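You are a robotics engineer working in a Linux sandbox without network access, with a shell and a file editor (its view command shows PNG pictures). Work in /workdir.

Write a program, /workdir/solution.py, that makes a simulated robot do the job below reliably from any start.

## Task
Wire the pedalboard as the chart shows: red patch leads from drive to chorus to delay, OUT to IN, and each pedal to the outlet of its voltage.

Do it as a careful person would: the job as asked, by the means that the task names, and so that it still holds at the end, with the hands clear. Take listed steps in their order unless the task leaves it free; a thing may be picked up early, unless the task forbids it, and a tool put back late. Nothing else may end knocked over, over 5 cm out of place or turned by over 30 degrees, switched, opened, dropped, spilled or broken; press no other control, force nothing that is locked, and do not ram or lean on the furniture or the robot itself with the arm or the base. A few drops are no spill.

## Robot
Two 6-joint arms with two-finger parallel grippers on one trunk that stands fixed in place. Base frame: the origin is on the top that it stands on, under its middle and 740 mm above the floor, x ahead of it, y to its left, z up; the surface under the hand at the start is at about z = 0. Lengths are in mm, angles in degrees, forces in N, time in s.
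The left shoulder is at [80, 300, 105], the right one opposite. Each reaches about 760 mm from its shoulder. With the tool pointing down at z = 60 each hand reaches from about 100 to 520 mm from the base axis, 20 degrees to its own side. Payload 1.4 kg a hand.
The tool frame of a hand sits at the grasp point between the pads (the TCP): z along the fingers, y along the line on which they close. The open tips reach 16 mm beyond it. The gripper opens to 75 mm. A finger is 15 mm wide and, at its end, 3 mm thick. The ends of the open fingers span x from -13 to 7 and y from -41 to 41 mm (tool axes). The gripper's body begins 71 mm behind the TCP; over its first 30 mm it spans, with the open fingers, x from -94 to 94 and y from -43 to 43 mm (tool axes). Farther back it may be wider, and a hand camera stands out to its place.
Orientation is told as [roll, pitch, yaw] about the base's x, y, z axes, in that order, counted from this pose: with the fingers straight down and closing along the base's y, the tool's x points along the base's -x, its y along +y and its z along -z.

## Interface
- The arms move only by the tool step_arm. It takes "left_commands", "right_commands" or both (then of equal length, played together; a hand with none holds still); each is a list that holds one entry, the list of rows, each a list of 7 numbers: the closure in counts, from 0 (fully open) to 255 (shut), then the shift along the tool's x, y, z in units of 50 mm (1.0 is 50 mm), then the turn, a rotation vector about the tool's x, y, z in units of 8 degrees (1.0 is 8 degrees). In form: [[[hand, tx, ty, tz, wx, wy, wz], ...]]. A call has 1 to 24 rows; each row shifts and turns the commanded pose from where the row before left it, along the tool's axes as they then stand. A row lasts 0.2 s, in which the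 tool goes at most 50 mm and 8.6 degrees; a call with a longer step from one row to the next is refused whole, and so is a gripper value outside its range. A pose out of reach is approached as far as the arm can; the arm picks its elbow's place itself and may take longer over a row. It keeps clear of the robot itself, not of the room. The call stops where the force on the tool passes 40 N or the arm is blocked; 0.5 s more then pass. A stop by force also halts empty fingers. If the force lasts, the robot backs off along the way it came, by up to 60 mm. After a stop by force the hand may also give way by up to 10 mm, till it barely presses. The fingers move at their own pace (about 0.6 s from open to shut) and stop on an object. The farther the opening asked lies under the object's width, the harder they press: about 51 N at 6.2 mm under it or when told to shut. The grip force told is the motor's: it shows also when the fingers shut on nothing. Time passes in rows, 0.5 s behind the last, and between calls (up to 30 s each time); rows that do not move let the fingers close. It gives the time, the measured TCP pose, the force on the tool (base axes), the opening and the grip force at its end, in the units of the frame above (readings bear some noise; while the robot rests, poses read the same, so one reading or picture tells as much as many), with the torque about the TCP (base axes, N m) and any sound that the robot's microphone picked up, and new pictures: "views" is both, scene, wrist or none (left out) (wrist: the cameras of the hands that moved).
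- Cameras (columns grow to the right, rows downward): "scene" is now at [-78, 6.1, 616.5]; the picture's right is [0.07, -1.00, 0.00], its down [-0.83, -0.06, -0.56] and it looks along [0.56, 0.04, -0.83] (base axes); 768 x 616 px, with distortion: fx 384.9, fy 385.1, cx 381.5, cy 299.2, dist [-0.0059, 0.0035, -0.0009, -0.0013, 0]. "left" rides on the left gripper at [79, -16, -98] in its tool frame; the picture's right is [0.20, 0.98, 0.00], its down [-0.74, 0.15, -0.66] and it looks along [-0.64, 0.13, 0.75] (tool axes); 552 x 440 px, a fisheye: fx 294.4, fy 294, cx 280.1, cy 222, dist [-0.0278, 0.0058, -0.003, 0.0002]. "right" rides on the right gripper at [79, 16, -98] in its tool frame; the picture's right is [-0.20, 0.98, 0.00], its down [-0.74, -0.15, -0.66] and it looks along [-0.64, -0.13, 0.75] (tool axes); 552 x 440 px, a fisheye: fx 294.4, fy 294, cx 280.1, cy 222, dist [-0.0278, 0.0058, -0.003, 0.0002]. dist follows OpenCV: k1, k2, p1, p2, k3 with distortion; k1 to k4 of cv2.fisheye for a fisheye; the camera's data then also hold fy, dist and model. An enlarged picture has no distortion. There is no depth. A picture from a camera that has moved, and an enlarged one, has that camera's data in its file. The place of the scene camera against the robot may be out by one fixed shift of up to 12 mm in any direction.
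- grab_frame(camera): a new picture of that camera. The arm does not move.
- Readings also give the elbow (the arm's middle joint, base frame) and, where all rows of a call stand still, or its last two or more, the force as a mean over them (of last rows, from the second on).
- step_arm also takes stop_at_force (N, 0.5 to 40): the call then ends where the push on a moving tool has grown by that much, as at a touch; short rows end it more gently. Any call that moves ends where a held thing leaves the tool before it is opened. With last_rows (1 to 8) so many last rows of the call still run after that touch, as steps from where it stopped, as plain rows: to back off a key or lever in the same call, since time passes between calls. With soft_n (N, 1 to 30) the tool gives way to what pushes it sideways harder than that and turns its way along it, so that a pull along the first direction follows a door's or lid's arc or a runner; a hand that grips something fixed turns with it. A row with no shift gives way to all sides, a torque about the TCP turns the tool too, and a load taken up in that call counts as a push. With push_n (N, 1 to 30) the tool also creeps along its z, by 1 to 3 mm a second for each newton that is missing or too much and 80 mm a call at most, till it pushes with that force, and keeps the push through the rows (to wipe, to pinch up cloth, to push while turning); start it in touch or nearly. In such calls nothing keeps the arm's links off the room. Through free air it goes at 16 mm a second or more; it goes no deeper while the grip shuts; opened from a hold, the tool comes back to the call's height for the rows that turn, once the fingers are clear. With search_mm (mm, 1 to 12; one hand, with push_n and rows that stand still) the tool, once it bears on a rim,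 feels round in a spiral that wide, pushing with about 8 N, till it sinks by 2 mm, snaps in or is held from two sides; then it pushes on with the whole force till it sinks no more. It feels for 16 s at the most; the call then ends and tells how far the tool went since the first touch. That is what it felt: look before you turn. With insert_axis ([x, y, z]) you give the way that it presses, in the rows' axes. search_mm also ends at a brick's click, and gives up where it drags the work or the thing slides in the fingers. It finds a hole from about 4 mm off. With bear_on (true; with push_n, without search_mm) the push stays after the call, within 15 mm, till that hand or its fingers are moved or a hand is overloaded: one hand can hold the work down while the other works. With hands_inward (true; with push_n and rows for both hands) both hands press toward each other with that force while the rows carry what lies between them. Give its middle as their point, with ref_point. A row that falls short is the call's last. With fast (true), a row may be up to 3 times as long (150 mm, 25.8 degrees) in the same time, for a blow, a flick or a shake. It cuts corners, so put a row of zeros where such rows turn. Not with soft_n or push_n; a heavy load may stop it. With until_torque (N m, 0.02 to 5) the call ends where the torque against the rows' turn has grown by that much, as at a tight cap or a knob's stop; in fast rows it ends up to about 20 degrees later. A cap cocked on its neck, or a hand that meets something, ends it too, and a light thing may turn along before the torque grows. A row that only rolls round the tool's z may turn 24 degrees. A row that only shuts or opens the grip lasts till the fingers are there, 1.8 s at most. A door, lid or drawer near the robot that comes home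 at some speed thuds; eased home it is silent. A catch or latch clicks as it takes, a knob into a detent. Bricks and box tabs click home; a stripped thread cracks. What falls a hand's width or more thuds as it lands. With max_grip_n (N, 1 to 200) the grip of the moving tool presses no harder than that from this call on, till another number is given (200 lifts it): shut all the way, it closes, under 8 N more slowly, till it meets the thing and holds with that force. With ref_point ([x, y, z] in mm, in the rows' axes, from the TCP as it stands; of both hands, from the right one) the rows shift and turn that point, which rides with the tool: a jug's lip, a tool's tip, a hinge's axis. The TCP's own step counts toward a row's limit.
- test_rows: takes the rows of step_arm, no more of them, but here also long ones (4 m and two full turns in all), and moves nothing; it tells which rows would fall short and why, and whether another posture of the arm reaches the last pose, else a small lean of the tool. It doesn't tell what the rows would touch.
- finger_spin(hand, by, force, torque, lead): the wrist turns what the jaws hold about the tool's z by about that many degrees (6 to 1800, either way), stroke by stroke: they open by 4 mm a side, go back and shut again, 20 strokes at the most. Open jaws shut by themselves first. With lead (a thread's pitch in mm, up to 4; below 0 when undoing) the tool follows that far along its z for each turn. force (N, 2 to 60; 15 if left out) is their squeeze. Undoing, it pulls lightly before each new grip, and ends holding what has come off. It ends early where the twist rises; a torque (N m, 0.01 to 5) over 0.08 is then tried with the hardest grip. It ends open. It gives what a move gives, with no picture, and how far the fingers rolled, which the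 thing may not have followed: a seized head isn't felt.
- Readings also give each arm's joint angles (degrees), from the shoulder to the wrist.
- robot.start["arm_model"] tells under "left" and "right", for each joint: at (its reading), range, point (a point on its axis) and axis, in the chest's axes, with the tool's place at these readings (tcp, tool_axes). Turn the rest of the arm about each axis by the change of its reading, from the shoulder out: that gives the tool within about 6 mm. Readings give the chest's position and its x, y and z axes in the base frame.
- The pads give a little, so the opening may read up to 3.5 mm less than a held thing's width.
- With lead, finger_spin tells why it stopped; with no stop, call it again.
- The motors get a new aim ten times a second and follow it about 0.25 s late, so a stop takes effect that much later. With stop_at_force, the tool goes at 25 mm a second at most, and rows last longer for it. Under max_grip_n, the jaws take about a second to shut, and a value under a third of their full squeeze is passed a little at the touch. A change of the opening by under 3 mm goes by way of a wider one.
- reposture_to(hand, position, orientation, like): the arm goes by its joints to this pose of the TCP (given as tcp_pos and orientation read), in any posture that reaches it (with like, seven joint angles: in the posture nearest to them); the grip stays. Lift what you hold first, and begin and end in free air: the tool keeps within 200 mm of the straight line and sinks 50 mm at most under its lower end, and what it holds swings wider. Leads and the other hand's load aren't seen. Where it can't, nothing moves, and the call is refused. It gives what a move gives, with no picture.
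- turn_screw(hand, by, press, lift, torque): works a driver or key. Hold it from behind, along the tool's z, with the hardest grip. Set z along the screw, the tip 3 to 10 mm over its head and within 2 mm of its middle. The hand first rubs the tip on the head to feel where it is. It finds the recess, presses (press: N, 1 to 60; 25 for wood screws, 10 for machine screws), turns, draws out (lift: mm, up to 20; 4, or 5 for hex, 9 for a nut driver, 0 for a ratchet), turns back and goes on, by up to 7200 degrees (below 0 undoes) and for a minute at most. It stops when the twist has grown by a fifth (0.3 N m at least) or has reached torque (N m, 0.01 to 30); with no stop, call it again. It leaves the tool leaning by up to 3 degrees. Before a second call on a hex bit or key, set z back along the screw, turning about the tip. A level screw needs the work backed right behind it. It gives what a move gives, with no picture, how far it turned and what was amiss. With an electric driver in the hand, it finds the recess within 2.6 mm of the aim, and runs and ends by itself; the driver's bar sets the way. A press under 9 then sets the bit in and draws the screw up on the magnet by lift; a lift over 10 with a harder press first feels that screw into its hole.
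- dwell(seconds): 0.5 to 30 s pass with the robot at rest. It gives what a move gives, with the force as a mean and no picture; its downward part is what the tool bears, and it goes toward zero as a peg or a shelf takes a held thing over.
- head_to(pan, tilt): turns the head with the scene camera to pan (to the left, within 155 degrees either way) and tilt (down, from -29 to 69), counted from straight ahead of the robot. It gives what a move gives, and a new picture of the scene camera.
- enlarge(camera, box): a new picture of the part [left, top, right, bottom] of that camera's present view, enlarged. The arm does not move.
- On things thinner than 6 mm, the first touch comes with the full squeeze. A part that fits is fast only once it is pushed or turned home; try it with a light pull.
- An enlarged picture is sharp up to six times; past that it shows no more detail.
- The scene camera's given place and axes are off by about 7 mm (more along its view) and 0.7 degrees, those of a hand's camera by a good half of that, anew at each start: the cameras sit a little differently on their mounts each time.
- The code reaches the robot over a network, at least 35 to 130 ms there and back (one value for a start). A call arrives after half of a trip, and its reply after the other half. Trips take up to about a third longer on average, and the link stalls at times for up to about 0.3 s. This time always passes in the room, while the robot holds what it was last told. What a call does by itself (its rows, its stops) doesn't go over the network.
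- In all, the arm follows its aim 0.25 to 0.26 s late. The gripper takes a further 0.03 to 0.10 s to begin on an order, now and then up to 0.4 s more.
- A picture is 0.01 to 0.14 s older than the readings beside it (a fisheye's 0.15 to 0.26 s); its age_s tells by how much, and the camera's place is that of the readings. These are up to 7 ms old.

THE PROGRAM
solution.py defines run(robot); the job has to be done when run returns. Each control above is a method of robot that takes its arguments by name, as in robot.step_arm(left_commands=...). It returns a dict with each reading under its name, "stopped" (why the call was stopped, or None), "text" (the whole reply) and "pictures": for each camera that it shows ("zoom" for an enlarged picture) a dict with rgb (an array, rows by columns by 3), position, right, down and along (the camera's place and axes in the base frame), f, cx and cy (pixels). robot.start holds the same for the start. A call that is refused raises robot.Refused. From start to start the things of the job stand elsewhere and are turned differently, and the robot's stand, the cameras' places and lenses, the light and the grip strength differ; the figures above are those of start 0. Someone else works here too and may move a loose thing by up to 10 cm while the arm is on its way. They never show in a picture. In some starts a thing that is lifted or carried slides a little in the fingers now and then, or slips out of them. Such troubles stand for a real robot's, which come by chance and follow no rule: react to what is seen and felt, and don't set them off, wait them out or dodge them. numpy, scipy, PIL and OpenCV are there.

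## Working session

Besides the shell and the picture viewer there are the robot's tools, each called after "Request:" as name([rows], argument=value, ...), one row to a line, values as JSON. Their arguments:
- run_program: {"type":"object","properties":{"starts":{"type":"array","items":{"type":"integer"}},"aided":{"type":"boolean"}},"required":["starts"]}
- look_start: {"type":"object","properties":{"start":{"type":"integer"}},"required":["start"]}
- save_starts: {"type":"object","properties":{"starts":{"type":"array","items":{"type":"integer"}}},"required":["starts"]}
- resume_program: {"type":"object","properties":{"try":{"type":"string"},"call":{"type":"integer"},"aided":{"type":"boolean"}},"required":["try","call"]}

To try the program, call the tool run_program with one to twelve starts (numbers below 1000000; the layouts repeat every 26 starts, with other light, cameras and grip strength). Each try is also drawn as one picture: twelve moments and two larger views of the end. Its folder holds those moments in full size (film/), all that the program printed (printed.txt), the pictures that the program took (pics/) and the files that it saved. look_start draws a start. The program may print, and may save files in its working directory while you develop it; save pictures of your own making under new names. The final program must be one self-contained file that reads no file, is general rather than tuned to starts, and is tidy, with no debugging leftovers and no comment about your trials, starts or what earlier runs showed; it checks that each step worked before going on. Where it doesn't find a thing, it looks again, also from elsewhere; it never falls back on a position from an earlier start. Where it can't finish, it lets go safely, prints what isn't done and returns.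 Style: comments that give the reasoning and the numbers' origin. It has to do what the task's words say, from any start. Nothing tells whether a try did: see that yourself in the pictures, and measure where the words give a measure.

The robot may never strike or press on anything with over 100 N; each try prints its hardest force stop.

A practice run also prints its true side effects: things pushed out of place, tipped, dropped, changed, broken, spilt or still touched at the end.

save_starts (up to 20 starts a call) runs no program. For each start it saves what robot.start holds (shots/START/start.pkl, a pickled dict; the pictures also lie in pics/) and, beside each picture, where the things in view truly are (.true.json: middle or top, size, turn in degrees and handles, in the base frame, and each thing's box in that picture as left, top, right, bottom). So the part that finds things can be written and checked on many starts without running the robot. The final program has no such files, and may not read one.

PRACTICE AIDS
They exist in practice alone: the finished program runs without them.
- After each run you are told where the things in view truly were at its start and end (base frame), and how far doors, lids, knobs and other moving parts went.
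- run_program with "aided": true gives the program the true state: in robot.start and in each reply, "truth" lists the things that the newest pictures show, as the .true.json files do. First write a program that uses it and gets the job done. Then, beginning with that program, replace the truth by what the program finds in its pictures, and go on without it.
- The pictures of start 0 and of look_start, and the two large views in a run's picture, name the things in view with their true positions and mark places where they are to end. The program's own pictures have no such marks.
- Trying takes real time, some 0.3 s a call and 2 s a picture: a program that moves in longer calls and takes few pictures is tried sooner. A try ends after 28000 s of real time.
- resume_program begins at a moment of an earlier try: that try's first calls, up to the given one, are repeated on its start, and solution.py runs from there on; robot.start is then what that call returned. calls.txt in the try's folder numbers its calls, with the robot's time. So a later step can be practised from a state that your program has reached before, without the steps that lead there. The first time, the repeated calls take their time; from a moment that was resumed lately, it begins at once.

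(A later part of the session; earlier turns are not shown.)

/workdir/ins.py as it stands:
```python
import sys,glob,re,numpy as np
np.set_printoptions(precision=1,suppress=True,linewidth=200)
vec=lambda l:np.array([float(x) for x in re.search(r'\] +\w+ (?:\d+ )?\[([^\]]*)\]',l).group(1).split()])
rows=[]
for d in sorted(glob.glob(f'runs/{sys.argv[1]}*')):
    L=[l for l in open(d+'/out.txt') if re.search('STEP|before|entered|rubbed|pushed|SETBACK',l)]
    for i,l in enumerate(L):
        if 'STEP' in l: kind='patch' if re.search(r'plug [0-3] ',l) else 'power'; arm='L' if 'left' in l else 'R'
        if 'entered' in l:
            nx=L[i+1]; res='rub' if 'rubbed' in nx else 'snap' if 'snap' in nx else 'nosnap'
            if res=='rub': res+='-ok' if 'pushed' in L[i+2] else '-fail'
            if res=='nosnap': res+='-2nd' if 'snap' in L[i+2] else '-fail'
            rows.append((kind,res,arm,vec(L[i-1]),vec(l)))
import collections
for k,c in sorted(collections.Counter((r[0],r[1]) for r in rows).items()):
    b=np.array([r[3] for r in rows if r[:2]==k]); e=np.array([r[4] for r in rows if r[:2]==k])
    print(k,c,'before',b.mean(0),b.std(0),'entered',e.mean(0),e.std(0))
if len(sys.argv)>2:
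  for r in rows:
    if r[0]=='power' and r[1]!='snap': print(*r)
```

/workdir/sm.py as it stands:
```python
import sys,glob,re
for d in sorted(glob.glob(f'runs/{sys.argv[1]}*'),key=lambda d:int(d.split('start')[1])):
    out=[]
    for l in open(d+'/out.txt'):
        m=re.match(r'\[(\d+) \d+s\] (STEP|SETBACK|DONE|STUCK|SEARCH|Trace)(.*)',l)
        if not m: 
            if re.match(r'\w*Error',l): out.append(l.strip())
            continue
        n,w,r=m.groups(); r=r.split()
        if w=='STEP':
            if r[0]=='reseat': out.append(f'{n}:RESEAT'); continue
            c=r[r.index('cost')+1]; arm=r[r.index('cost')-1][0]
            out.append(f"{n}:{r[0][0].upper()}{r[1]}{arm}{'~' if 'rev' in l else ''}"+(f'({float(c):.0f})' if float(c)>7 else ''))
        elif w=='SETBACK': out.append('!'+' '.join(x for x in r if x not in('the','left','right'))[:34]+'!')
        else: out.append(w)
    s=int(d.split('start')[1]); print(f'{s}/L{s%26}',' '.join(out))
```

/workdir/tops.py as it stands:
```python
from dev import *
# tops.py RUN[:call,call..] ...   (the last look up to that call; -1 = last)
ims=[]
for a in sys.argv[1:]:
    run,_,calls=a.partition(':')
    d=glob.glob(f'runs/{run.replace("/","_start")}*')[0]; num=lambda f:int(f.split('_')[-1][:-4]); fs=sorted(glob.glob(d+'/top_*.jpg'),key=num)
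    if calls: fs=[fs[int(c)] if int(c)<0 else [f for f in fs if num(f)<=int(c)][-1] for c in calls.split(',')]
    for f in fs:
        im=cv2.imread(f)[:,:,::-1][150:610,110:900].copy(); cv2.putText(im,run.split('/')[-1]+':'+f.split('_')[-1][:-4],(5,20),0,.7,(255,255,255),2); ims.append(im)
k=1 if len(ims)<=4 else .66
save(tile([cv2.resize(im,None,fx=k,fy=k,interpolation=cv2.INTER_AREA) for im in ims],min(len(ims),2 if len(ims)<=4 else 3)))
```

Request:
run_program(starts=[114,115,116,117,118,119,120,121,122,123])

```text
start 114: the program ran to its end; ended at 616 s after 496 calls; force stops 0; side effects: none; picture: runs/020_start114/film.png
truly, at the start (base frame, mm): red patch lead middle [197.0, 378.0, 3.0]; patch plug middle [225.0, 277.0, 7.0], turned -41.0 degrees; patch plug middle [186.0, 274.0, 7.0], turned -49.0 degrees; red patch lead middle [271.0, 326.0, 3.0]; patch plug middle [311.0, 229.0, 7.0], turned -35.0 degrees; patch plug middle [271.0, 222.0, 7.0], turned -43.0 degrees; black power lead middle [186.0, -177.0, 2.0]; black power plug middle [190.0, -26.0, 6.0], turned -2.0 degrees; black power plug middle [230.0, -33.0, 6.0], turned 1.0 degrees; black power lead middle [306.0, -34.0, 2.0]; black power plug middle [212.0, 84.0, 6.0], turned 38.0 degrees; black power plug middle [247.0, 105.0, 6.0], turned 41.0 degrees; black power lead middle [301.0, -335.0, 2.0]; black power plug middle [435.0, -265.0, 6.0], turned -63.0 degrees; black power plug middle [448.0, -303.0, 6.0], turned -60.0 degrees; pedalboard middle [413.0, 60.0, 40.0], turned -90.0 degrees
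truly, at the end (base frame, mm): red patch lead middle [265.0, 219.0, 28.0]; patch plug middle [337.0, 158.0, 40.0], turned -82.0 degrees; patch plug middle [337.0, 216.0, 40.0], turned 90.0 degrees; red patch lead middle [235.0, 69.0, 25.0]; patch plug middle [336.0, 98.0, 40.0], turned -89.0 degrees; patch plug middle [336.0, 40.0, 40.0], turned -63.0 degrees; black power lead middle [229.0, 47.0, 21.0]; black power plug middle [331.0, 246.0, 40.0], turned 92.0 degrees; black power plug middle [329.0, -154.0, 40.0], turned 74.0 degrees; black power lead middle [295.0, -95.0, 13.0]; black power plug middle [330.0, 10.0, 40.0], turned -86.0 degrees; black power plug middle [329.0, -118.0, 40.0], turned -82.0 degrees; black power lead middle [210.0, 23.0, 22.0]; black power plug middle [330.0, 128.0, 40.0], turned -73.0 degrees; black power plug middle [329.0, -82.0, 40.0], turned -90.0 degrees; pedalboard middle [413.0, 60.0, 40.0], turned -90.0 degrees

start 115: the program ran to its end; ended at 644 s after 511 calls; force stops 0; side effects: none; picture: runs/020_start115/film.png
truly, at the start (base frame, mm): red patch lead middle [224.0, 233.0, 5.0]; patch plug middle [188.0, 135.0, 7.0], turned -31.0 degrees; patch plug middle [162.0, 150.0, 7.0], turned -28.0 degrees; red patch lead middle [273.0, 207.0, 3.0]; patch plug middle [292.0, 105.0, 7.0], turned -162.0 degrees; patch plug middle [259.0, 104.0, 7.0], turned -56.0 degrees; black power lead middle [228.0, -197.0, 3.0]; black power plug middle [210.0, -46.0, 5.0], turned 4.0 degrees; black power plug middle [253.0, -49.0, 5.0], turned -2.0 degrees; black power lead middle [289.0, -172.0, 2.0]; black power plug middle [297.0, -22.0, 6.0], turned 30.0 degrees; black power plug middle [336.0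, -28.0, 6.0], turned 20.0 degrees; black power lead middle [494.0, -353.0, 2.0]; black power plug middle [605.0, -251.0, 6.0], turned -47.0 degrees; black power plug middle [628.0, -284.0, 6.0], turned -44.0 degrees; pedalboard middle [463.0, -3.0, 40.0], turned -89.0 degrees
truly, at the end (base frame, mm): red patch lead middle [293.0, 114.0, 30.0]; patch plug middle [384.0, 152.0, 40.0], turned 91.0 degrees; patch plug middle [385.0, 95.0, 40.0], turned 94.0 degrees; red patch lead middle [285.0, 3.0, 29.0]; patch plug middle [386.0, 34.0, 40.0], turned -88.0 degrees; patch plug middle [387.0, -24.0, 40.0], turned 84.0 degrees; black power lead middle [242.0, -45.0, 16.0]; black power plug middle [379.0, 64.0, 40.0], turned -88.0 degrees; black power plug middle [382.0, -146.0, 40.0], turned -94.0 degrees; black power lead middle [279.0, -15.0, 22.0]; black power plug middle [378.0, 182.0, 40.0], turned -94.0 degrees; black power plug middle [383.0, -217.0, 40.0], turned -66.0 degrees; black power lead middle [248.0, -120.0, 17.0]; black power plug middle [381.0, -54.0, 40.0], turned -95.0 degrees; black power plug middle [382.0, -181.0, 40.0], turned 118.0 degrees; pedalboard middle [464.0, -3.0, 40.0], turned -89.0 degrees

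start 116: the program ran to its end; ended at 779 s after 557 calls; force stops 1, the hardest at 40 N; side effects: pb power a is still touched; pb power lead is still touched; picture: runs/020_start116/film.png
truly, at the start (base frame, mm): red patch lead middle [224.0, 301.0, 7.0]; patch plug middle [243.0, 200.0, 7.0], turned 14.0 degrees; patch plug middle [204.0, 207.0, 9.0], turned 10.0 degrees; red patch lead middle [310.0, 304.0, 3.0]; patch plug middle [361.0, 210.0, 7.0], turned -123.0 degrees; patch plug middle [323.0, 204.0, 7.0], turned 13.0 degrees; black power lead middle [306.0, -164.0, 3.0]; black power plug middle [231.0, -34.0, 6.0], turned -8.0 degrees; black power plug middle [274.0, -16.0, 6.0], turned -113.0 degrees; black power lead middle [272.0, -52.0, 3.0]; black power plug middle [268.0, 102.0, 5.0], turned -3.0 degrees; black power plug middle [309.0, 89.0, 5.0], turned -4.0 degrees; black power lead middle [375.0, -375.0, 2.0]; black power plug middle [489.0, -277.0, 6.0], turned -50.0 degrees; black power plug middle [511.0, -310.0, 6.0], turned -47.0 degrees; pedalboard middle [471.0, 53.0, 40.0], turned -90.0 degrees
truly, at the end (base frame, mm): red patch lead middle [300.0, 65.0, 30.0]; patch plug middle [394.0, 90.0, 40.0], turned 91.0 degrees; patch plug middle [394.0, 33.0, 40.0], turned 92.0 degrees; red patch lead middle [292.0, 178.0, 29.0]; patch plug middle [394.0, 208.0, 40.0], turned -89.0 degrees; patch plug middle [394.0, 151.0, 40.0], turned 86.0 degrees; black power lead middle [296.0, -287.0, 86.0]; black power plug middle [307.0, -354.0, 255.0], turned 135.0 degrees; black power plug middle [387.0, -162.0, 40.0], turned -88.0 degrees; black power lead middle [268.0, -244.0, 22.0]; black power plug middle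 [388.0, -161.0, 6.0], turned -74.0 degrees; black power plug middle [249.0, -94.0, 6.0], turned -27.0 degrees; black power lead middle [375.0, -375.0, 2.0]; black power plug middle [489.0, -277.0, 6.0], turned -50.0 degrees; black power plug middle [511.0, -310.0, 6.0], turned -47.0 degrees; pedalboard middle [472.0, 53.0, 40.0], turned -90.0 degrees

start 117: the program ran to its end; ended at 968 s after 718 calls; force stops 0; side effects: none; picture: runs/020_start117/film.png
truly, at the start (base frame, mm): red patch lead middle [235.0, 212.0, 3.0]; patch plug middle [219.0, 109.0, 7.0], turned -66.0 degrees; patch plug middle [181.0, 122.0, 7.0], turned -74.0 degrees; red patch lead middle [342.0, 304.0, 3.0]; patch plug middle [340.0, 199.0, 7.0], turned -58.0 degrees; patch plug middle [301.0, 208.0, 7.0], turned -66.0 degrees; black power lead middle [274.0, -37.0, 2.0]; black power plug middle [271.0, 119.0, 6.0], turned 11.0 degrees; black power plug middle [309.0, 105.0, 6.0], turned 8.0 degrees; black power lead middle [291.0, -223.0, 3.0]; black power plug middle [276.0, -73.0, 6.0], turned -6.0 degrees; black power plug middle [317.0, -75.0, 5.0], turned 175.0 degrees; black power lead middle [350.0, -270.0, 4.0]; black power plug middle [498.0, -244.0, 6.0], turned -71.0 degrees; black power plug middle [501.0, -284.0, 6.0], turned 91.0 degrees; pedalboard middle [463.0, 43.0, 40.0], turned -91.0 degrees
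truly, at the end (base frame, mm): red patch lead middle [285.0, 56.0, 27.0]; patch plug middle [387.0, 83.0, 40.0], turned -90.0 degrees; patch plug middle [385.0, 25.0, 40.0], turned 79.0 degrees; red patch lead middle [287.0, 173.0, 29.0]; patch plug middle [390.0, 201.0, 40.0], turned -90.0 degrees; patch plug middle [388.0, 143.0, 40.0], turned 80.0 degrees; black power lead middle [283.0, -66.0, 15.0]; black power plug middle [202.0, -124.0, 6.0], turned 69.0 degrees; black power plug middle [375.0, -133.0, 40.0], turned -92.0 degrees; black power lead middle [194.0, -76.0, 12.0]; black power plug middle [194.0, 85.0, 6.0], turned -114.0 degrees; black power plug middle [374.0, -169.0, 40.0], turned -83.0 degrees; black power lead middle [259.0, -18.0, 22.0]; black power plug middle [381.0, 112.0, 40.0], turned -89.0 degrees; black power plug middle [374.0, -96.0, 39.0], turned -68.0 degrees; pedalboard middle [463.0, 43.0, 40.0], turned -91.0 degrees

start 118: the program ran to its end; ended at 453 s after 380 calls; force stops 0; side effects: none; picture: runs/020_start118/film.png
truly, at the start (base frame, mm): red patch lead middle [193.0, 155.0, 3.0]; patch plug middle [180.0, 51.0, 7.0], turned -64.0 degrees; patch plug middle [142.0, 64.0, 7.0], turned -72.0 degrees; red patch lead middle [270.0, 250.0, 3.0]; patch plug middle [332.0, 166.0, 7.0], turned -20.0 degrees; patch plug middle [296.0, 149.0, 7.0], turned -28.0 degrees; black power lead middle [209.0, -235.0, 2.0]; black power plug middle [214.0, -85.0, 6.0], turned -2.0 degrees; black power plug middle [253.0, -91.0, 6.0], turned 1.0 degrees; black power lead middle [342.0, -106.0, 2.0]; black power plug middle [283.0, 32.0, 6.0], turned 23.0 degrees; black power plug middle [321.0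, 43.0, 6.0], turned 26.0 degrees; black power lead middle [258.0, -377.0, 2.0]; black power plug middle [407.0, -351.0, 6.0], turned -82.0 degrees; black power plug middle [407.0, -392.0, 6.0], turned -79.0 degrees; pedalboard middle [462.0, 10.0, 40.0], turned -90.0 degrees
truly, at the end (base frame, mm): red patch lead middle [284.0, 19.0, 26.0]; patch plug middle [386.0, 49.0, 40.0], turned -90.0 degrees; patch plug middle [385.0, -9.0, 40.0], turned -87.0 degrees; red patch lead middle [285.0, 137.0, 26.0]; patch plug middle [386.0, 167.0, 40.0], turned -89.0 degrees; patch plug middle [386.0, 109.0, 40.0], turned 75.0 degrees; black power lead middle [277.0, -4.0, 23.0]; black power plug middle [380.0, 196.0, 40.0], turned -83.0 degrees; black power plug middle [378.0, -203.0, 40.0], turned -88.0 degrees; black power lead middle [327.0, -159.0, 16.0]; black power plug middle [379.0, -40.0, 40.0], turned -86.0 degrees; black power plug middle [378.0, -167.0, 40.0], turned -88.0 degrees; black power lead middle [261.0, -27.0, 24.0]; black power plug middle [379.0, 79.0, 40.0], turned -145.0 degrees; black power plug middle [378.0, -131.0, 40.0], turned -117.0 degrees; steel rule middle [170.0, 590.0, 201.0], turned 8.0 degrees

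start 119: the program ran to its end; ended at 497 s after 394 calls; force stops 0; side effects: none; picture: runs/020_start119/film.png
truly, at the start (base frame, mm): red patch lead middle [258.0, 178.0, 3.0]; patch plug middle [281.0, 76.0, 7.0], turned -45.0 degrees; patch plug middle [241.0, 75.0, 7.0], turned -52.0 degrees; red patch lead middle [366.0, 260.0, 3.0]; patch plug middle [362.0, 156.0, 7.0], turned -108.0 degrees; patch plug middle [323.0, 165.0, 7.0], turned -46.0 degrees; black power lead middle [252.0, -156.0, 2.0]; black power plug middle [216.0, -17.0, 6.0], turned 27.0 degrees; black power plug middle [253.0, -3.0, 6.0], turned 28.0 degrees; black power lead middle [389.0, -241.0, 2.0]; black power plug middle [303.0, -117.0, 6.0], turned 35.0 degrees; black power plug middle [339.0, -99.0, 6.0], turned 38.0 degrees; black power lead middle [471.0, -380.0, 2.0]; black power plug middle [589.0, -287.0, 6.0], turned -52.0 degrees; black power plug middle [610.0, -321.0, 6.0], turned -49.0 degrees; pedalboard middle [471.0, 3.0, 40.0], turned -90.0 degrees
truly, at the end (base frame, mm): red patch lead middle [293.0, 15.0, 26.0]; patch plug middle [394.0, 41.0, 40.0], turned -89.0 degrees; patch plug middle [394.0, -17.0, 40.0], turned -75.0 degrees; red patch lead middle [293.0, 128.0, 26.0]; patch plug middle [394.0, 159.0, 40.0], turned -89.0 degrees; patch plug middle [394.0, 101.0, 40.0], turned -85.0 degrees; black power lead middle [248.0, -42.0, 18.0]; black power plug middle [388.0, 71.0, 40.0], turned 68.0 degrees; black power plug middle [388.0, -139.0, 40.0], turned -52.0 degrees; black power lead middle [284.0, -111.0, 23.0]; black power plug middle [388.0, -47.0, 40.0], turned -81.0 degrees; black power plug middle [388.0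, -175.0, 40.0], turned -78.0 degrees; black power lead middle [319.0, -11.0, 31.0]; black power plug middle [388.0, 189.0, 40.0], turned -89.0 degrees; black power plug middle [388.0, -211.0, 40.0], turned 86.0 degrees; pedalboard middle [471.0, 3.0, 40.0], turned -90.0 degrees

start 120: the program ran to its end; ended at 494 s after 390 calls; force stops 0; side effects: none; picture: runs/020_start120/film.png
truly, at the start (base frame, mm): red patch lead middle [158.0, 188.0, 3.0]; patch plug middle [234.0, 115.0, 7.0], turned -11.0 degrees; patch plug middle [201.0, 93.0, 7.0], turned -19.0 degrees; red patch lead middle [347.0, 284.0, 3.0]; patch plug middle [351.0, 179.0, 7.0], turned -55.0 degrees; patch plug middle [311.0, 186.0, 7.0], turned -63.0 degrees; black power lead middle [268.0, -129.0, 3.0]; black power plug middle [220.0, 13.0, 5.0], turned -167.0 degrees; black power plug middle [258.0, 22.0, 5.0], turned -168.0 degrees; black power lead middle [374.0, -96.0, 2.0]; black power plug middle [312.0, 41.0, 6.0], turned 24.0 degrees; black power plug middle [351.0, 53.0, 6.0], turned 27.0 degrees; black power lead middle [307.0, -259.0, 3.0]; black power plug middle [439.0, -329.0, 6.0], turned 52.0 degrees; black power plug middle [417.0, -363.0, 6.0], turned -48.0 degrees; pedalboard middle [462.0, -11.0, 40.0], turned -89.0 degrees
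truly, at the end (base frame, mm): red patch lead middle [285.0, -6.0, 24.0]; patch plug middle [385.0, 25.0, 40.0], turned -88.0 degrees; patch plug middle [386.0, -32.0, 40.0], turned -80.0 degrees; red patch lead middle [282.0, 111.0, 26.0]; patch plug middle [382.0, 143.0, 40.0], turned -88.0 degrees; patch plug middle [383.0, 86.0, 40.0], turned 43.0 degrees; black power lead middle [277.0, -33.0, 22.0]; black power plug middle [375.0, 173.0, 40.0], turned -84.0 degrees; black power plug middle [384.0, -226.0, 40.0], turned 84.0 degrees; black power lead middle [321.0, -162.0, 17.0]; black power plug middle [380.0, -63.0, 40.0], turned -92.0 degrees; black power plug middle [383.0, -190.0, 40.0], turned 92.0 degrees; black power lead middle [267.0, -40.0, 21.0]; black power plug middle [378.0, 55.0, 40.0], turned 88.0 degrees; black power plug middle [382.0, -155.0, 40.0], turned 86.0 degrees; pedalboard middle [462.0, -11.0, 40.0], turned -89.0 degrees

start 121: the program ran to its end; ended at 487 s after 411 calls; force stops 0; side effects: none; picture: runs/020_start121/film.png
truly, at the start (base frame, mm): red patch lead middle [184.0, 296.0, 3.0]; patch plug middle [209.0, 194.0, 7.0], turned -9.0 degrees; patch plug middle [169.0, 194.0, 7.0], turned -7.0 degrees; red patch lead middle [249.0, 280.0, 3.0]; patch plug middle [296.0, 187.0, 7.0], turned -153.0 degrees; patch plug middle [258.0, 175.0, 7.0], turned -148.0 degrees; black power lead middle [245.0, -117.0, 3.0]; black power plug middle [163.0, 11.0, 6.0], turned 24.0 degrees; black power plug middle [201.0, 26.0, 6.0], turned 14.0 degrees; black power lead middle [228.0, -69.0, 3.0]; black power plug middle [239.0, 78.0, 5.0], turned -13.0 degrees; black power plug middle [279.0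, 75.0, 5.0], turned -9.0 degrees; black power lead middle [366.0, -268.0, 2.0]; black power plug middle [516.0, -256.0, 6.0], turned -83.0 degrees; black power plug middle [514.0, -296.0, 6.0], turned -75.0 degrees; pedalboard middle [409.0, 50.0, 40.0], turned -89.0 degrees
truly, at the end (base frame, mm): red patch lead middle [231.0, 55.0, 26.0]; patch plug middle [331.0, 87.0, 40.0], turned -87.0 degrees; patch plug middle [332.0, 29.0, 40.0], turned -56.0 degrees; red patch lead middle [228.0, 173.0, 29.0]; patch plug middle [329.0, 205.0, 40.0], turned -88.0 degrees; patch plug middle [330.0, 147.0, 40.0], turned 88.0 degrees; black power lead middle [213.0, -6.0, 18.0]; black power plug middle [326.0, -1.0, 40.0], turned 84.0 degrees; black power plug middle [328.0, -129.0, 39.0], turned 77.0 degrees; black power lead middle [261.0, 23.0, 30.0]; black power plug middle [322.0, 234.0, 41.0], turned -90.0 degrees; black power plug middle [329.0, -165.0, 41.0], turned -178.0 degrees; black power lead middle [238.0, 3.0, 22.0]; black power plug middle [324.0, 117.0, 40.0], turned -160.0 degrees; black power plug middle [328.0, -93.0, 41.0], turned -98.0 degrees; pedalboard middle [409.0, 50.0, 40.0], turned -89.0 degrees

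start 122: the program ran to its end; ended at 655 s after 513 calls; force stops 0; side effects: none; picture: runs/020_start122/film.png
truly, at the start (base frame, mm): red patch lead middle [160.0, 320.0, 3.0]; patch plug middle [226.0, 239.0, 7.0], turned -18.0 degrees; patch plug middle [191.0, 220.0, 7.0], turned -25.0 degrees; red patch lead middle [357.0, 312.0, 3.0]; patch plug middle [333.0, 211.0, 7.0], turned -143.0 degrees; patch plug middle [296.0, 227.0, 7.0], turned -52.0 degrees; black power lead middle [269.0, -1.0, 3.0]; black power plug middle [183.0, 122.0, 5.0], turned -152.0 degrees; black power plug middle [218.0, 141.0, 5.0], turned -151.0 degrees; black power lead middle [279.0, -95.0, 3.0]; black power plug middle [288.0, 54.0, 6.0], turned -111.0 degrees; black power plug middle [326.0, 48.0, 6.0], turned -180.0 degrees; black power lead middle [428.0, -154.0, 2.0]; black power plug middle [574.0, -189.0, 6.0], turned -105.0 degrees; black power plug middle [561.0, -226.0, 6.0], turned 58.0 degrees; pedalboard middle [466.0, 127.0, 40.0], turned -91.0 degrees
truly, at the end (base frame, mm): red patch lead middle [290.0, 260.0, 26.0]; patch plug middle [392.0, 285.0, 40.0], turned -88.0 degrees; patch plug middle [391.0, 227.0, 40.0], turned 81.0 degrees; red patch lead middle [288.0, 139.0, 27.0]; patch plug middle [390.0, 167.0, 40.0], turned -90.0 degrees; patch plug middle [389.0, 109.0, 40.0], turned 84.0 degrees; black power lead middle [340.0, 58.0, 19.0]; black power plug middle [379.0, -49.0, 40.0], turned 94.0 degrees; black power plug middle [382.0, 79.0, 40.0], turned 89.0 degrees; black power lead middle [298.0, 125.0, 25.0]; black power plug middle [386.0, 315.0, 40.0], turned -91.0 degrees; black power plug middle [379.0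, -85.0, 40.0], turned -91.0 degrees; black power lead middle [326.0, 69.0, 23.0]; black power plug middle [384.0, 196.0, 40.0], turned 114.0 degrees; black power plug middle [380.0, -13.0, 40.0], turned 77.0 degrees; pedalboard middle [466.0, 127.0, 40.0], turned -91.0 degrees

start 123: the program ran to its end; ended at 655 s after 548 calls; force stops 0; side effects: none; picture: runs/020_start123/film.png
truly, at the start (base frame, mm): red patch lead middle [230.0, 315.0, 3.0]; patch plug middle [247.0, 211.0, 7.0], turned -116.0 degrees; patch plug middle [207.0, 213.0, 7.0], turned -30.0 degrees; red patch lead middle [184.0, 149.0, 3.0]; patch plug middle [214.0, 49.0, 7.0], turned -108.0 degrees; patch plug middle [174.0, 45.0, 7.0], turned -23.0 degrees; black power lead middle [244.0, -183.0, 3.0]; black power plug middle [176.0, -49.0, 5.0], turned 19.0 degrees; black power plug middle [213.0, -36.0, 5.0], turned 19.0 degrees; black power lead middle [204.0, -78.0, 5.0]; black power plug middle [273.0, 53.0, 6.0], turned -33.0 degrees; black power plug middle [306.0, 30.0, 6.0], turned -25.0 degrees; black power lead middle [357.0, -306.0, 2.0]; black power plug middle [492.0, -373.0, 6.0], turned -118.0 degrees; black power plug middle [470.0, -406.0, 6.0], turned -119.0 degrees; pedalboard middle [413.0, -24.0, 40.0], turned -91.0 degrees
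truly, at the end (base frame, mm): red patch lead middle [235.0, 104.0, 28.0]; patch plug middle [337.0, 133.0, 40.0], turned -87.0 degrees; patch plug middle [337.0, 75.0, 40.0], turned -72.0 degrees; red patch lead middle [244.0, -37.0, 20.0]; patch plug middle [336.0, 15.0, 40.0], turned -88.0 degrees; patch plug middle [335.0, -44.0, 40.0], turned 81.0 degrees; black power lead middle [211.0, -75.0, 21.0]; black power plug middle [327.0, 45.0, 40.0], turned -102.0 degrees; black power plug middle [328.0, -165.0, 40.0], turned -82.0 degrees; black power lead middle [214.0, -105.0, 14.0]; black power plug middle [327.0, -201.0, 40.0], turned -89.0 degrees; black power plug middle [329.0, -73.0, 40.0], turned 96.0 degrees; black power lead middle [286.0, -45.0, 28.0]; black power plug middle [331.0, 162.0, 40.0], turned -90.0 degrees; black power plug middle [327.0, -237.0, 40.0], turned 91.0 degrees; steel rule middle [120.0, 540.0, 201.0], turned 8.0 degrees
```

```bash
cd /workdir; python sm.py 020; python ins.py 020; grep -c "on the rim" runs/020*/out.txt | tr '\n' ' '
```

```text
114/L10 34:P9r 68:P8r 100:P1l(15) 130:P0r 161:T3l(24) !arm was held back! 177:C3l~(29) 196:P3l(25) 224:T2l(14) 239:C2l~(8) 256:T2l(15) 271:C2l~(11) !arm was stopped on its way down! 285:T2l(12) 300:C2l~(10) 319:P2l 350:P4r 381:C5r(12) 401:P5l 432:P7r 461:P6r DONE
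115/L11 33:T5r !hand holds 0.0 mm instead of 3.4! 47:T5r 62:T9r 80:P0l(7) 111:P1r 138:T2l(13) 157:T2l(24) 175:T2l(39) 193:P2l(42) 229:C3r 253:P3l 284:P9r 314:C8r 333:P8l 362:P5r 395:P4r 430:T7r(8) 447:P7r 481:P6r DONE
116/L12 33:T8r(12) !arm was stopped (stopped in row 10! 49:T8r(10) !hand holds 0.0 mm instead of 3.4! 63:C8r 80:T9r 97:P3l(9) 126:T2l !hand holds 0.1 mm instead of 4.6! 141:P2r 175:P0l(14) 208:P1l 240:P5r 267:C4r(14) !hand holds 2.5 mm instead of 10.8! 282:C4r 299:T4r 314:C4r(16) 331:C4r(10) 349:T4r(9) 364:C4r(11) 381:T4r(9) !power cable isn't where it should ! 391:T4r(12) 406:C4r(13) !power plug isn't where it should b! 416:T4r(15) 431:C4l~(17) 450:T4r(16) 465:C4r(16) !power plug isn't where it should b! 475:T4r(19) !power cable isn't where it should ! 485:C4l~(19) 504:T4r(21) 519:C4r(19) !power plug isn't where it should b! 529:C4r(24) !power plug isn't where it should b! 539:C4l~(24)
117/L13 33:C8r 50:T9r 67:P3l 99:P2r 129:P1l(14) 158:P0l 188:P6r 216:C7r 235:P7l 263:P5r 291:T4l(14) 307:T4r(13) 326:P4l !grip is too near tip for plug to g! 352:P4l 384:T8r(12) 402:P8r(14) SEARCH 445:T9r !hand holds 0.0 mm instead of 3.4! SEARCH 471:T9r(9) SEARCH 497:T9r(16) !hand holds 0.1 mm instead of 3.4! SEARCH 522:T9r(12) !came out ('drive', 1)! 540:P7l !power plug isn't where it should b! 552:T7r(9) 569:P7l(9) !power plug isn't where it should b! 581:T7r(12) 598:T7r(13) 615:T7r(12) 632:P7l(14) !hand camera doesn't find board whe! 657:C7r~(7) 676:C7r~(7) 695:P7l(7) !hand camera doesn't find board whe!
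118/L14 35:P6r 69:P7r 97:T3l 114:P3l(10) 145:P2r 174:P1l(12) 206:P0l 240:P8r 268:C9r 287:P9l 318:P5r 349:P4r DONE
119/L15 34:P7r 65:P6r 95:T8r 112:P0l 141:P1r 172:P3l(15) 202:P2l 234:P5r 264:C4r(8) 284:P4l 315:T9r 332:P9r 362:P8r DONE
120/L16 33:C9l~ 50:T4r(8) 68:P9r(8) 100:P8r 130:P1l 160:P0r 191:P3l(19) 221:P2l 252:P5r 280:C4r 299:P4l 330:P6r 359:P7r DONE
121/L17 33:C6l~ 52:P7r 84:P6r 114:T5r(10) 131:P2l(10) 172:P3r 206:P1l(12) 239:P0l 272:P5r 299:C4r(7) 318:P4l 348:P8r 381:P9r DONE
122/L18 33:T6r(7) 52:P3l 83:P2l 114:P1l 141:T0l(9) 156:T0l(11) 173:T0l(8) !hand holds 5.3 mm instead of 4.6! 189:P0l(8) 220:P8r 251:T9r(13) 267:T9r(17) 282:C9r~(14) 299:C9r~(8) 316:C9r(9) 337:P9l 373:P4r 401:C5r(7) 420:P5l 449:P6l 480:P7l DONE
123/L19 33:T9r(12) 50:T5r(13) 67:P0l 100:P1r 129:P3l(20) 161:P2l 192:P6r(7) 220:C7r(7) 239:T7r 256:T7r(8) 272:P7l 306:P8r 337:P9r 366:P4r(16) !arm was held back! 391:P5r(13) !hand holds 3.8 mm instead of 10.8! 414:P5r(8) !hand holds 1.2 mm instead of 10.8! 430:P4r(17) 459:T5r(10) SEARCH 484:T5r(13) 499:T5r(9) 516:P5r DONE
('patch', 'nosnap-2nd') 5 before [-4.4  0.1 -0.3] [1.  0.3 0.3] entered [7.8 0.1 0.8] [1.4 0.4 1.1]
('patch', 'nosnap-fail') 1 before [-4.7  1.5 -1.8] [0. 0. 0.] entered [2.9 0.7 2.5] [0. 0. 0.]
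('patch', 'snap') 34 before [-4.8 -0.1 -0.1] [1.6 0.4 0.5] entered [7.6 0.3 0.5] [2.  0.6 0.7]
('power', 'nosnap-2nd') 3 before [-5.   0.4 -0.1] [0.6 0.7 0.1] entered [3.4 0.3 3. ] [0.4 1.7 3.4]
('power', 'snap') 51 before [-4.4  0.  -0.1] [1.8 0.5 0.5] entered [ 3.7 -0.1 -0.3] [1.1 0.6 0.8]
runs/020_start114/out.txt:0 runs/020_start115/out.txt:0 runs/020_start116/out.txt:0 runs/020_start117/out.txt:0 runs/020_start118/out.txt:0 runs/020_start119/out.txt:0 runs/020_start120/out.txt:0 runs/020_start121/out.txt:0 runs/020_start122/out.txt:0 runs/020_start123/out.txt:0 
```

```bash
cd /workdir && grep "STEP\|SETB" runs/020_start116/out.txt | cut -c1-150 | head -24; python tops.py 020/116:33,63,97,240,267,282,314,364,406
```

```text
[33 44s] STEP tow 8 [-94.5  33.4] 84 right cost 12.5 ([-69.0, -91.0], 118) ([-136.0, -221.0], [42.0, -324.0])
[40 55s] SETBACK the right arm was stopped (stopped in row 10 (right hand): the held thing left the tool; the commanded pose is now the measured one)
[49 62s] STEP tow 8 [-96.    0.8] 92 right cost 10.3 ([-149.0, -212.0], 77) ([-117.0, -239.0], [-232.0, -438.0])
[55 76s] SETBACK the right hand holds 0.0 mm instead of 3.4
[63 81s] STEP carry 8 [-96.1   3. ] 94 right cost 4.1 ([-205.0, -110.0], 100) ('pitch', 20, '')
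[80 107s] STEP tow 9 [-136.7   13.9] 91 right cost 5.4 ([-177.0, -186.0], 75) ([-135.0, -29.0], [-188.0, -227.0])
[97 132s] STEP plug 3 [-195.6  165.2] -111 left cost 9.0 ('delay', 0) ('pitch', 20, '')
[126 173s] STEP tow 2 [-43.5  38.3] 78 left cost 4.2 ([-70.0, -10.0], 77) ([-96.0, -61.0], [-123.0, -108.0])
[132 186s] SETBACK the left hand holds 0.1 mm instead of 4.6
[141 192s] STEP plug 2 [-77.2  44.4] 85 right cost 3.4 ('chorus', 2) ('pitch', 30, '')
[175 234s] STEP plug 0 [-84.1 160.1] -73 left cost 13.7 ('chorus', 0) ('pitch', 20, '')
[208 274s] STEP plug 1 [-106.1  206.6] 59 left cost 0.0 ('drive', 2) ('pitch', 20, '')
[240 312s] STEP plug 5 [-115.8  -96.6] 103 right cost 3.5 ('supply', 2) ('pitch', 20, '')
[267 346s] STEP carry 4 [-204.5 -200.9] 119 right cost 13.7 ([-130.0, -110.0], -40) ('pitch', 20, '')
[274 362s] SETBACK the right hand holds 2.5 mm instead of 10.8
[282 370s] STEP carry 4 [-154.7 -151.9] 33 right cost 5.7 ([-130.0, -110.0], -20) ('pitch', 20, '')
[299 393s] STEP tow 4 [ -28.8 -299.8] -67 right cost 4.7 ([-103.0, -164.0], -61) ([-46.0, -262.0], [-123.0, -128.0])
[314 414s] STEP carry 4 [ -68.7 -223.6] 45 right cost 15.6 ([-85.0, -80.0], -20) ('pitch', 20, '')
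[331 438s] STEP carry 4 [ -98.8 -173.3] 67 right cost 9.5 ([-100.0, -110.0], -40) ('pitch', 20, '')
[349 465s] STEP tow 4 [ -97.8 -179.2] 53 right cost 9.0 ([-155.0, -197.0], -6) ([-121.0, -216.0], [-199.0, -196.0])
[364 486s] STEP carry 4 [-140.  -164.9] 60 right cost 10.9 ([-130.0, -110.0], -40) ('pitch', 20, '')
[381 511s] STEP tow 4 [-116.6 -124.9] 58 right cost 9.3 ([-148.0, -141.0], 7) ([-138.0, -164.0], [-191.0, -149.0])
[383 519s] SETBACK the power cable isn't where it should be
[391 524s] STEP tow 4 [-115.8 -135.2] 56 right cost 11.8 ([-144.0, -153.0], 12) ([-142.0, -182.0], [-195.0, -168.0])
```

View /workdir/v/a.png

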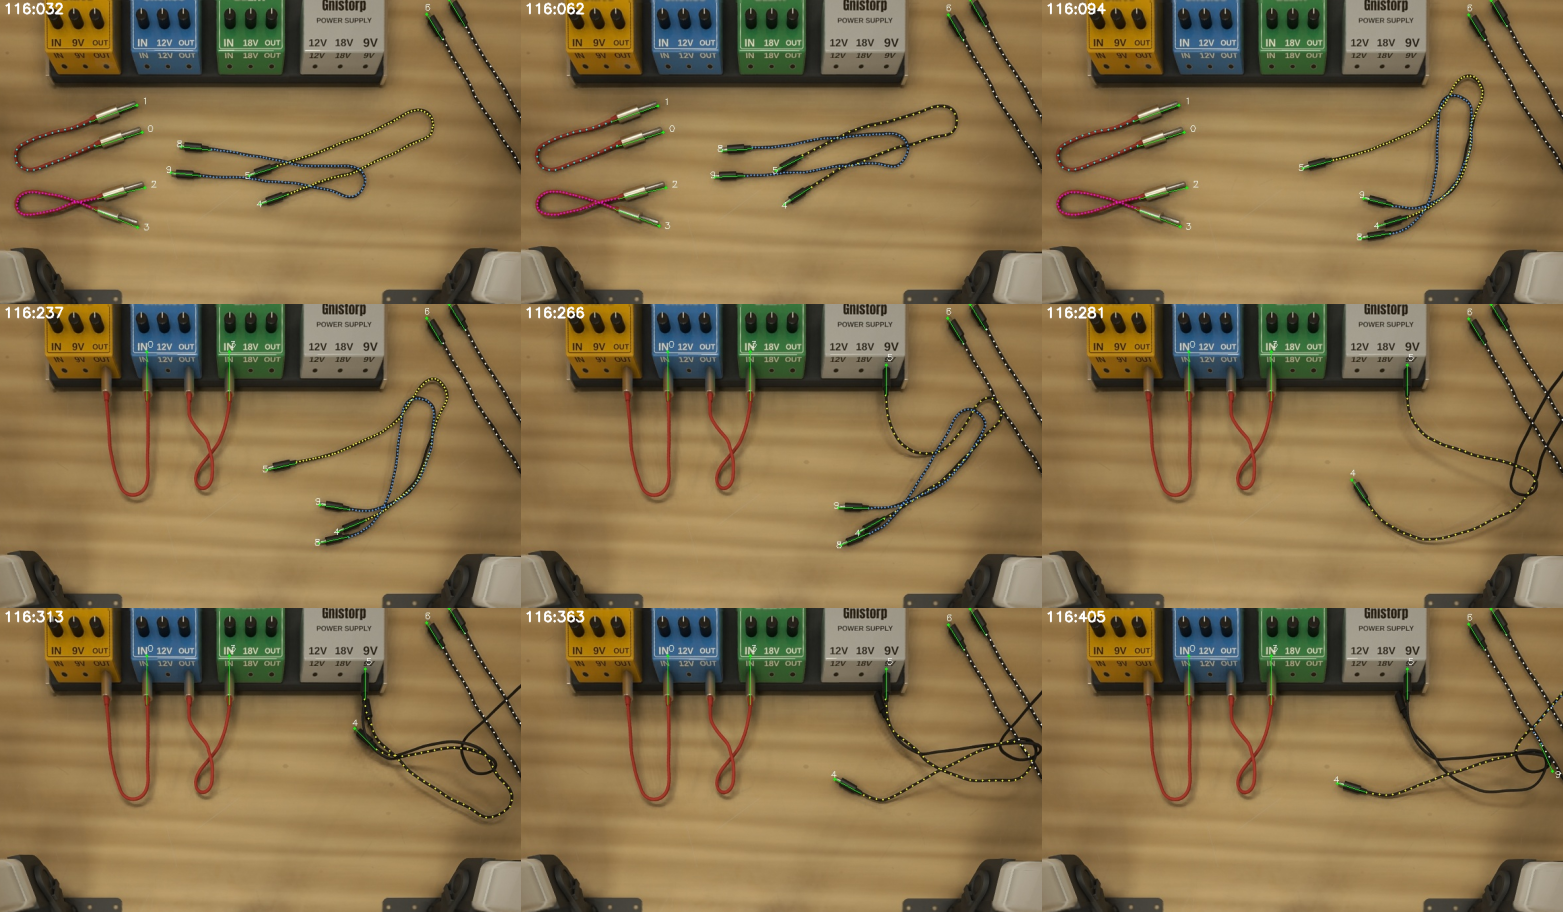

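```bash
cd /workdir && ls && wc -l src/*.py && cat mk.sh e.py
```

```text
all_src.py
cam.py
coll.npy
coll.npz
coll2.npy
crop.py
d2.py
d3.py
dev.py
e.py
e0.py
ex.py
exp_common.py
fits.py
ins.py
kin.py
m26.py
mem.log
mk.sh
mkset.py
p1.py
p2.py
p3.py
p4.py
pics
rec.py
runs
set
shots
sm.py
solution.py
src
src_old1
src_old2
src_old3
start0
t1.py
t10.py
t11.py
t12.py
t13.py
t2.py
t20.py
t21.py
t22.py
t23.py
t24.py
t25.py
t26.py
t27.py
t28.py
t29.py
t3.py
t30.py
t31.py
t32.py
t33.py
t34.py
t35.py
t36.py
t4.py
t5.py
t6.py
t7.py
t8.py
t9.py
tl.py
tops.py
v
x1.py
x2.py
   132 src/10_view.py
   166 src/20_board.py
   278 src/30_arm.py
   148 src/40_plug.py
   251 src/50_table.py
   200 src/60_bench.py
   268 src/70_hand.py
   224 src/80_plan.py
   239 src/90_job.py
  1906 total
cd /workdir; cat src/*.py e.py rec.py > solution.py; python -m pyflakes solution.py 2>/dev/null | grep -v "note\|redefinition"; python -c "compile(open('solution.py').read(),'s','exec')"
STEPS=30; ENOUGH=11
```

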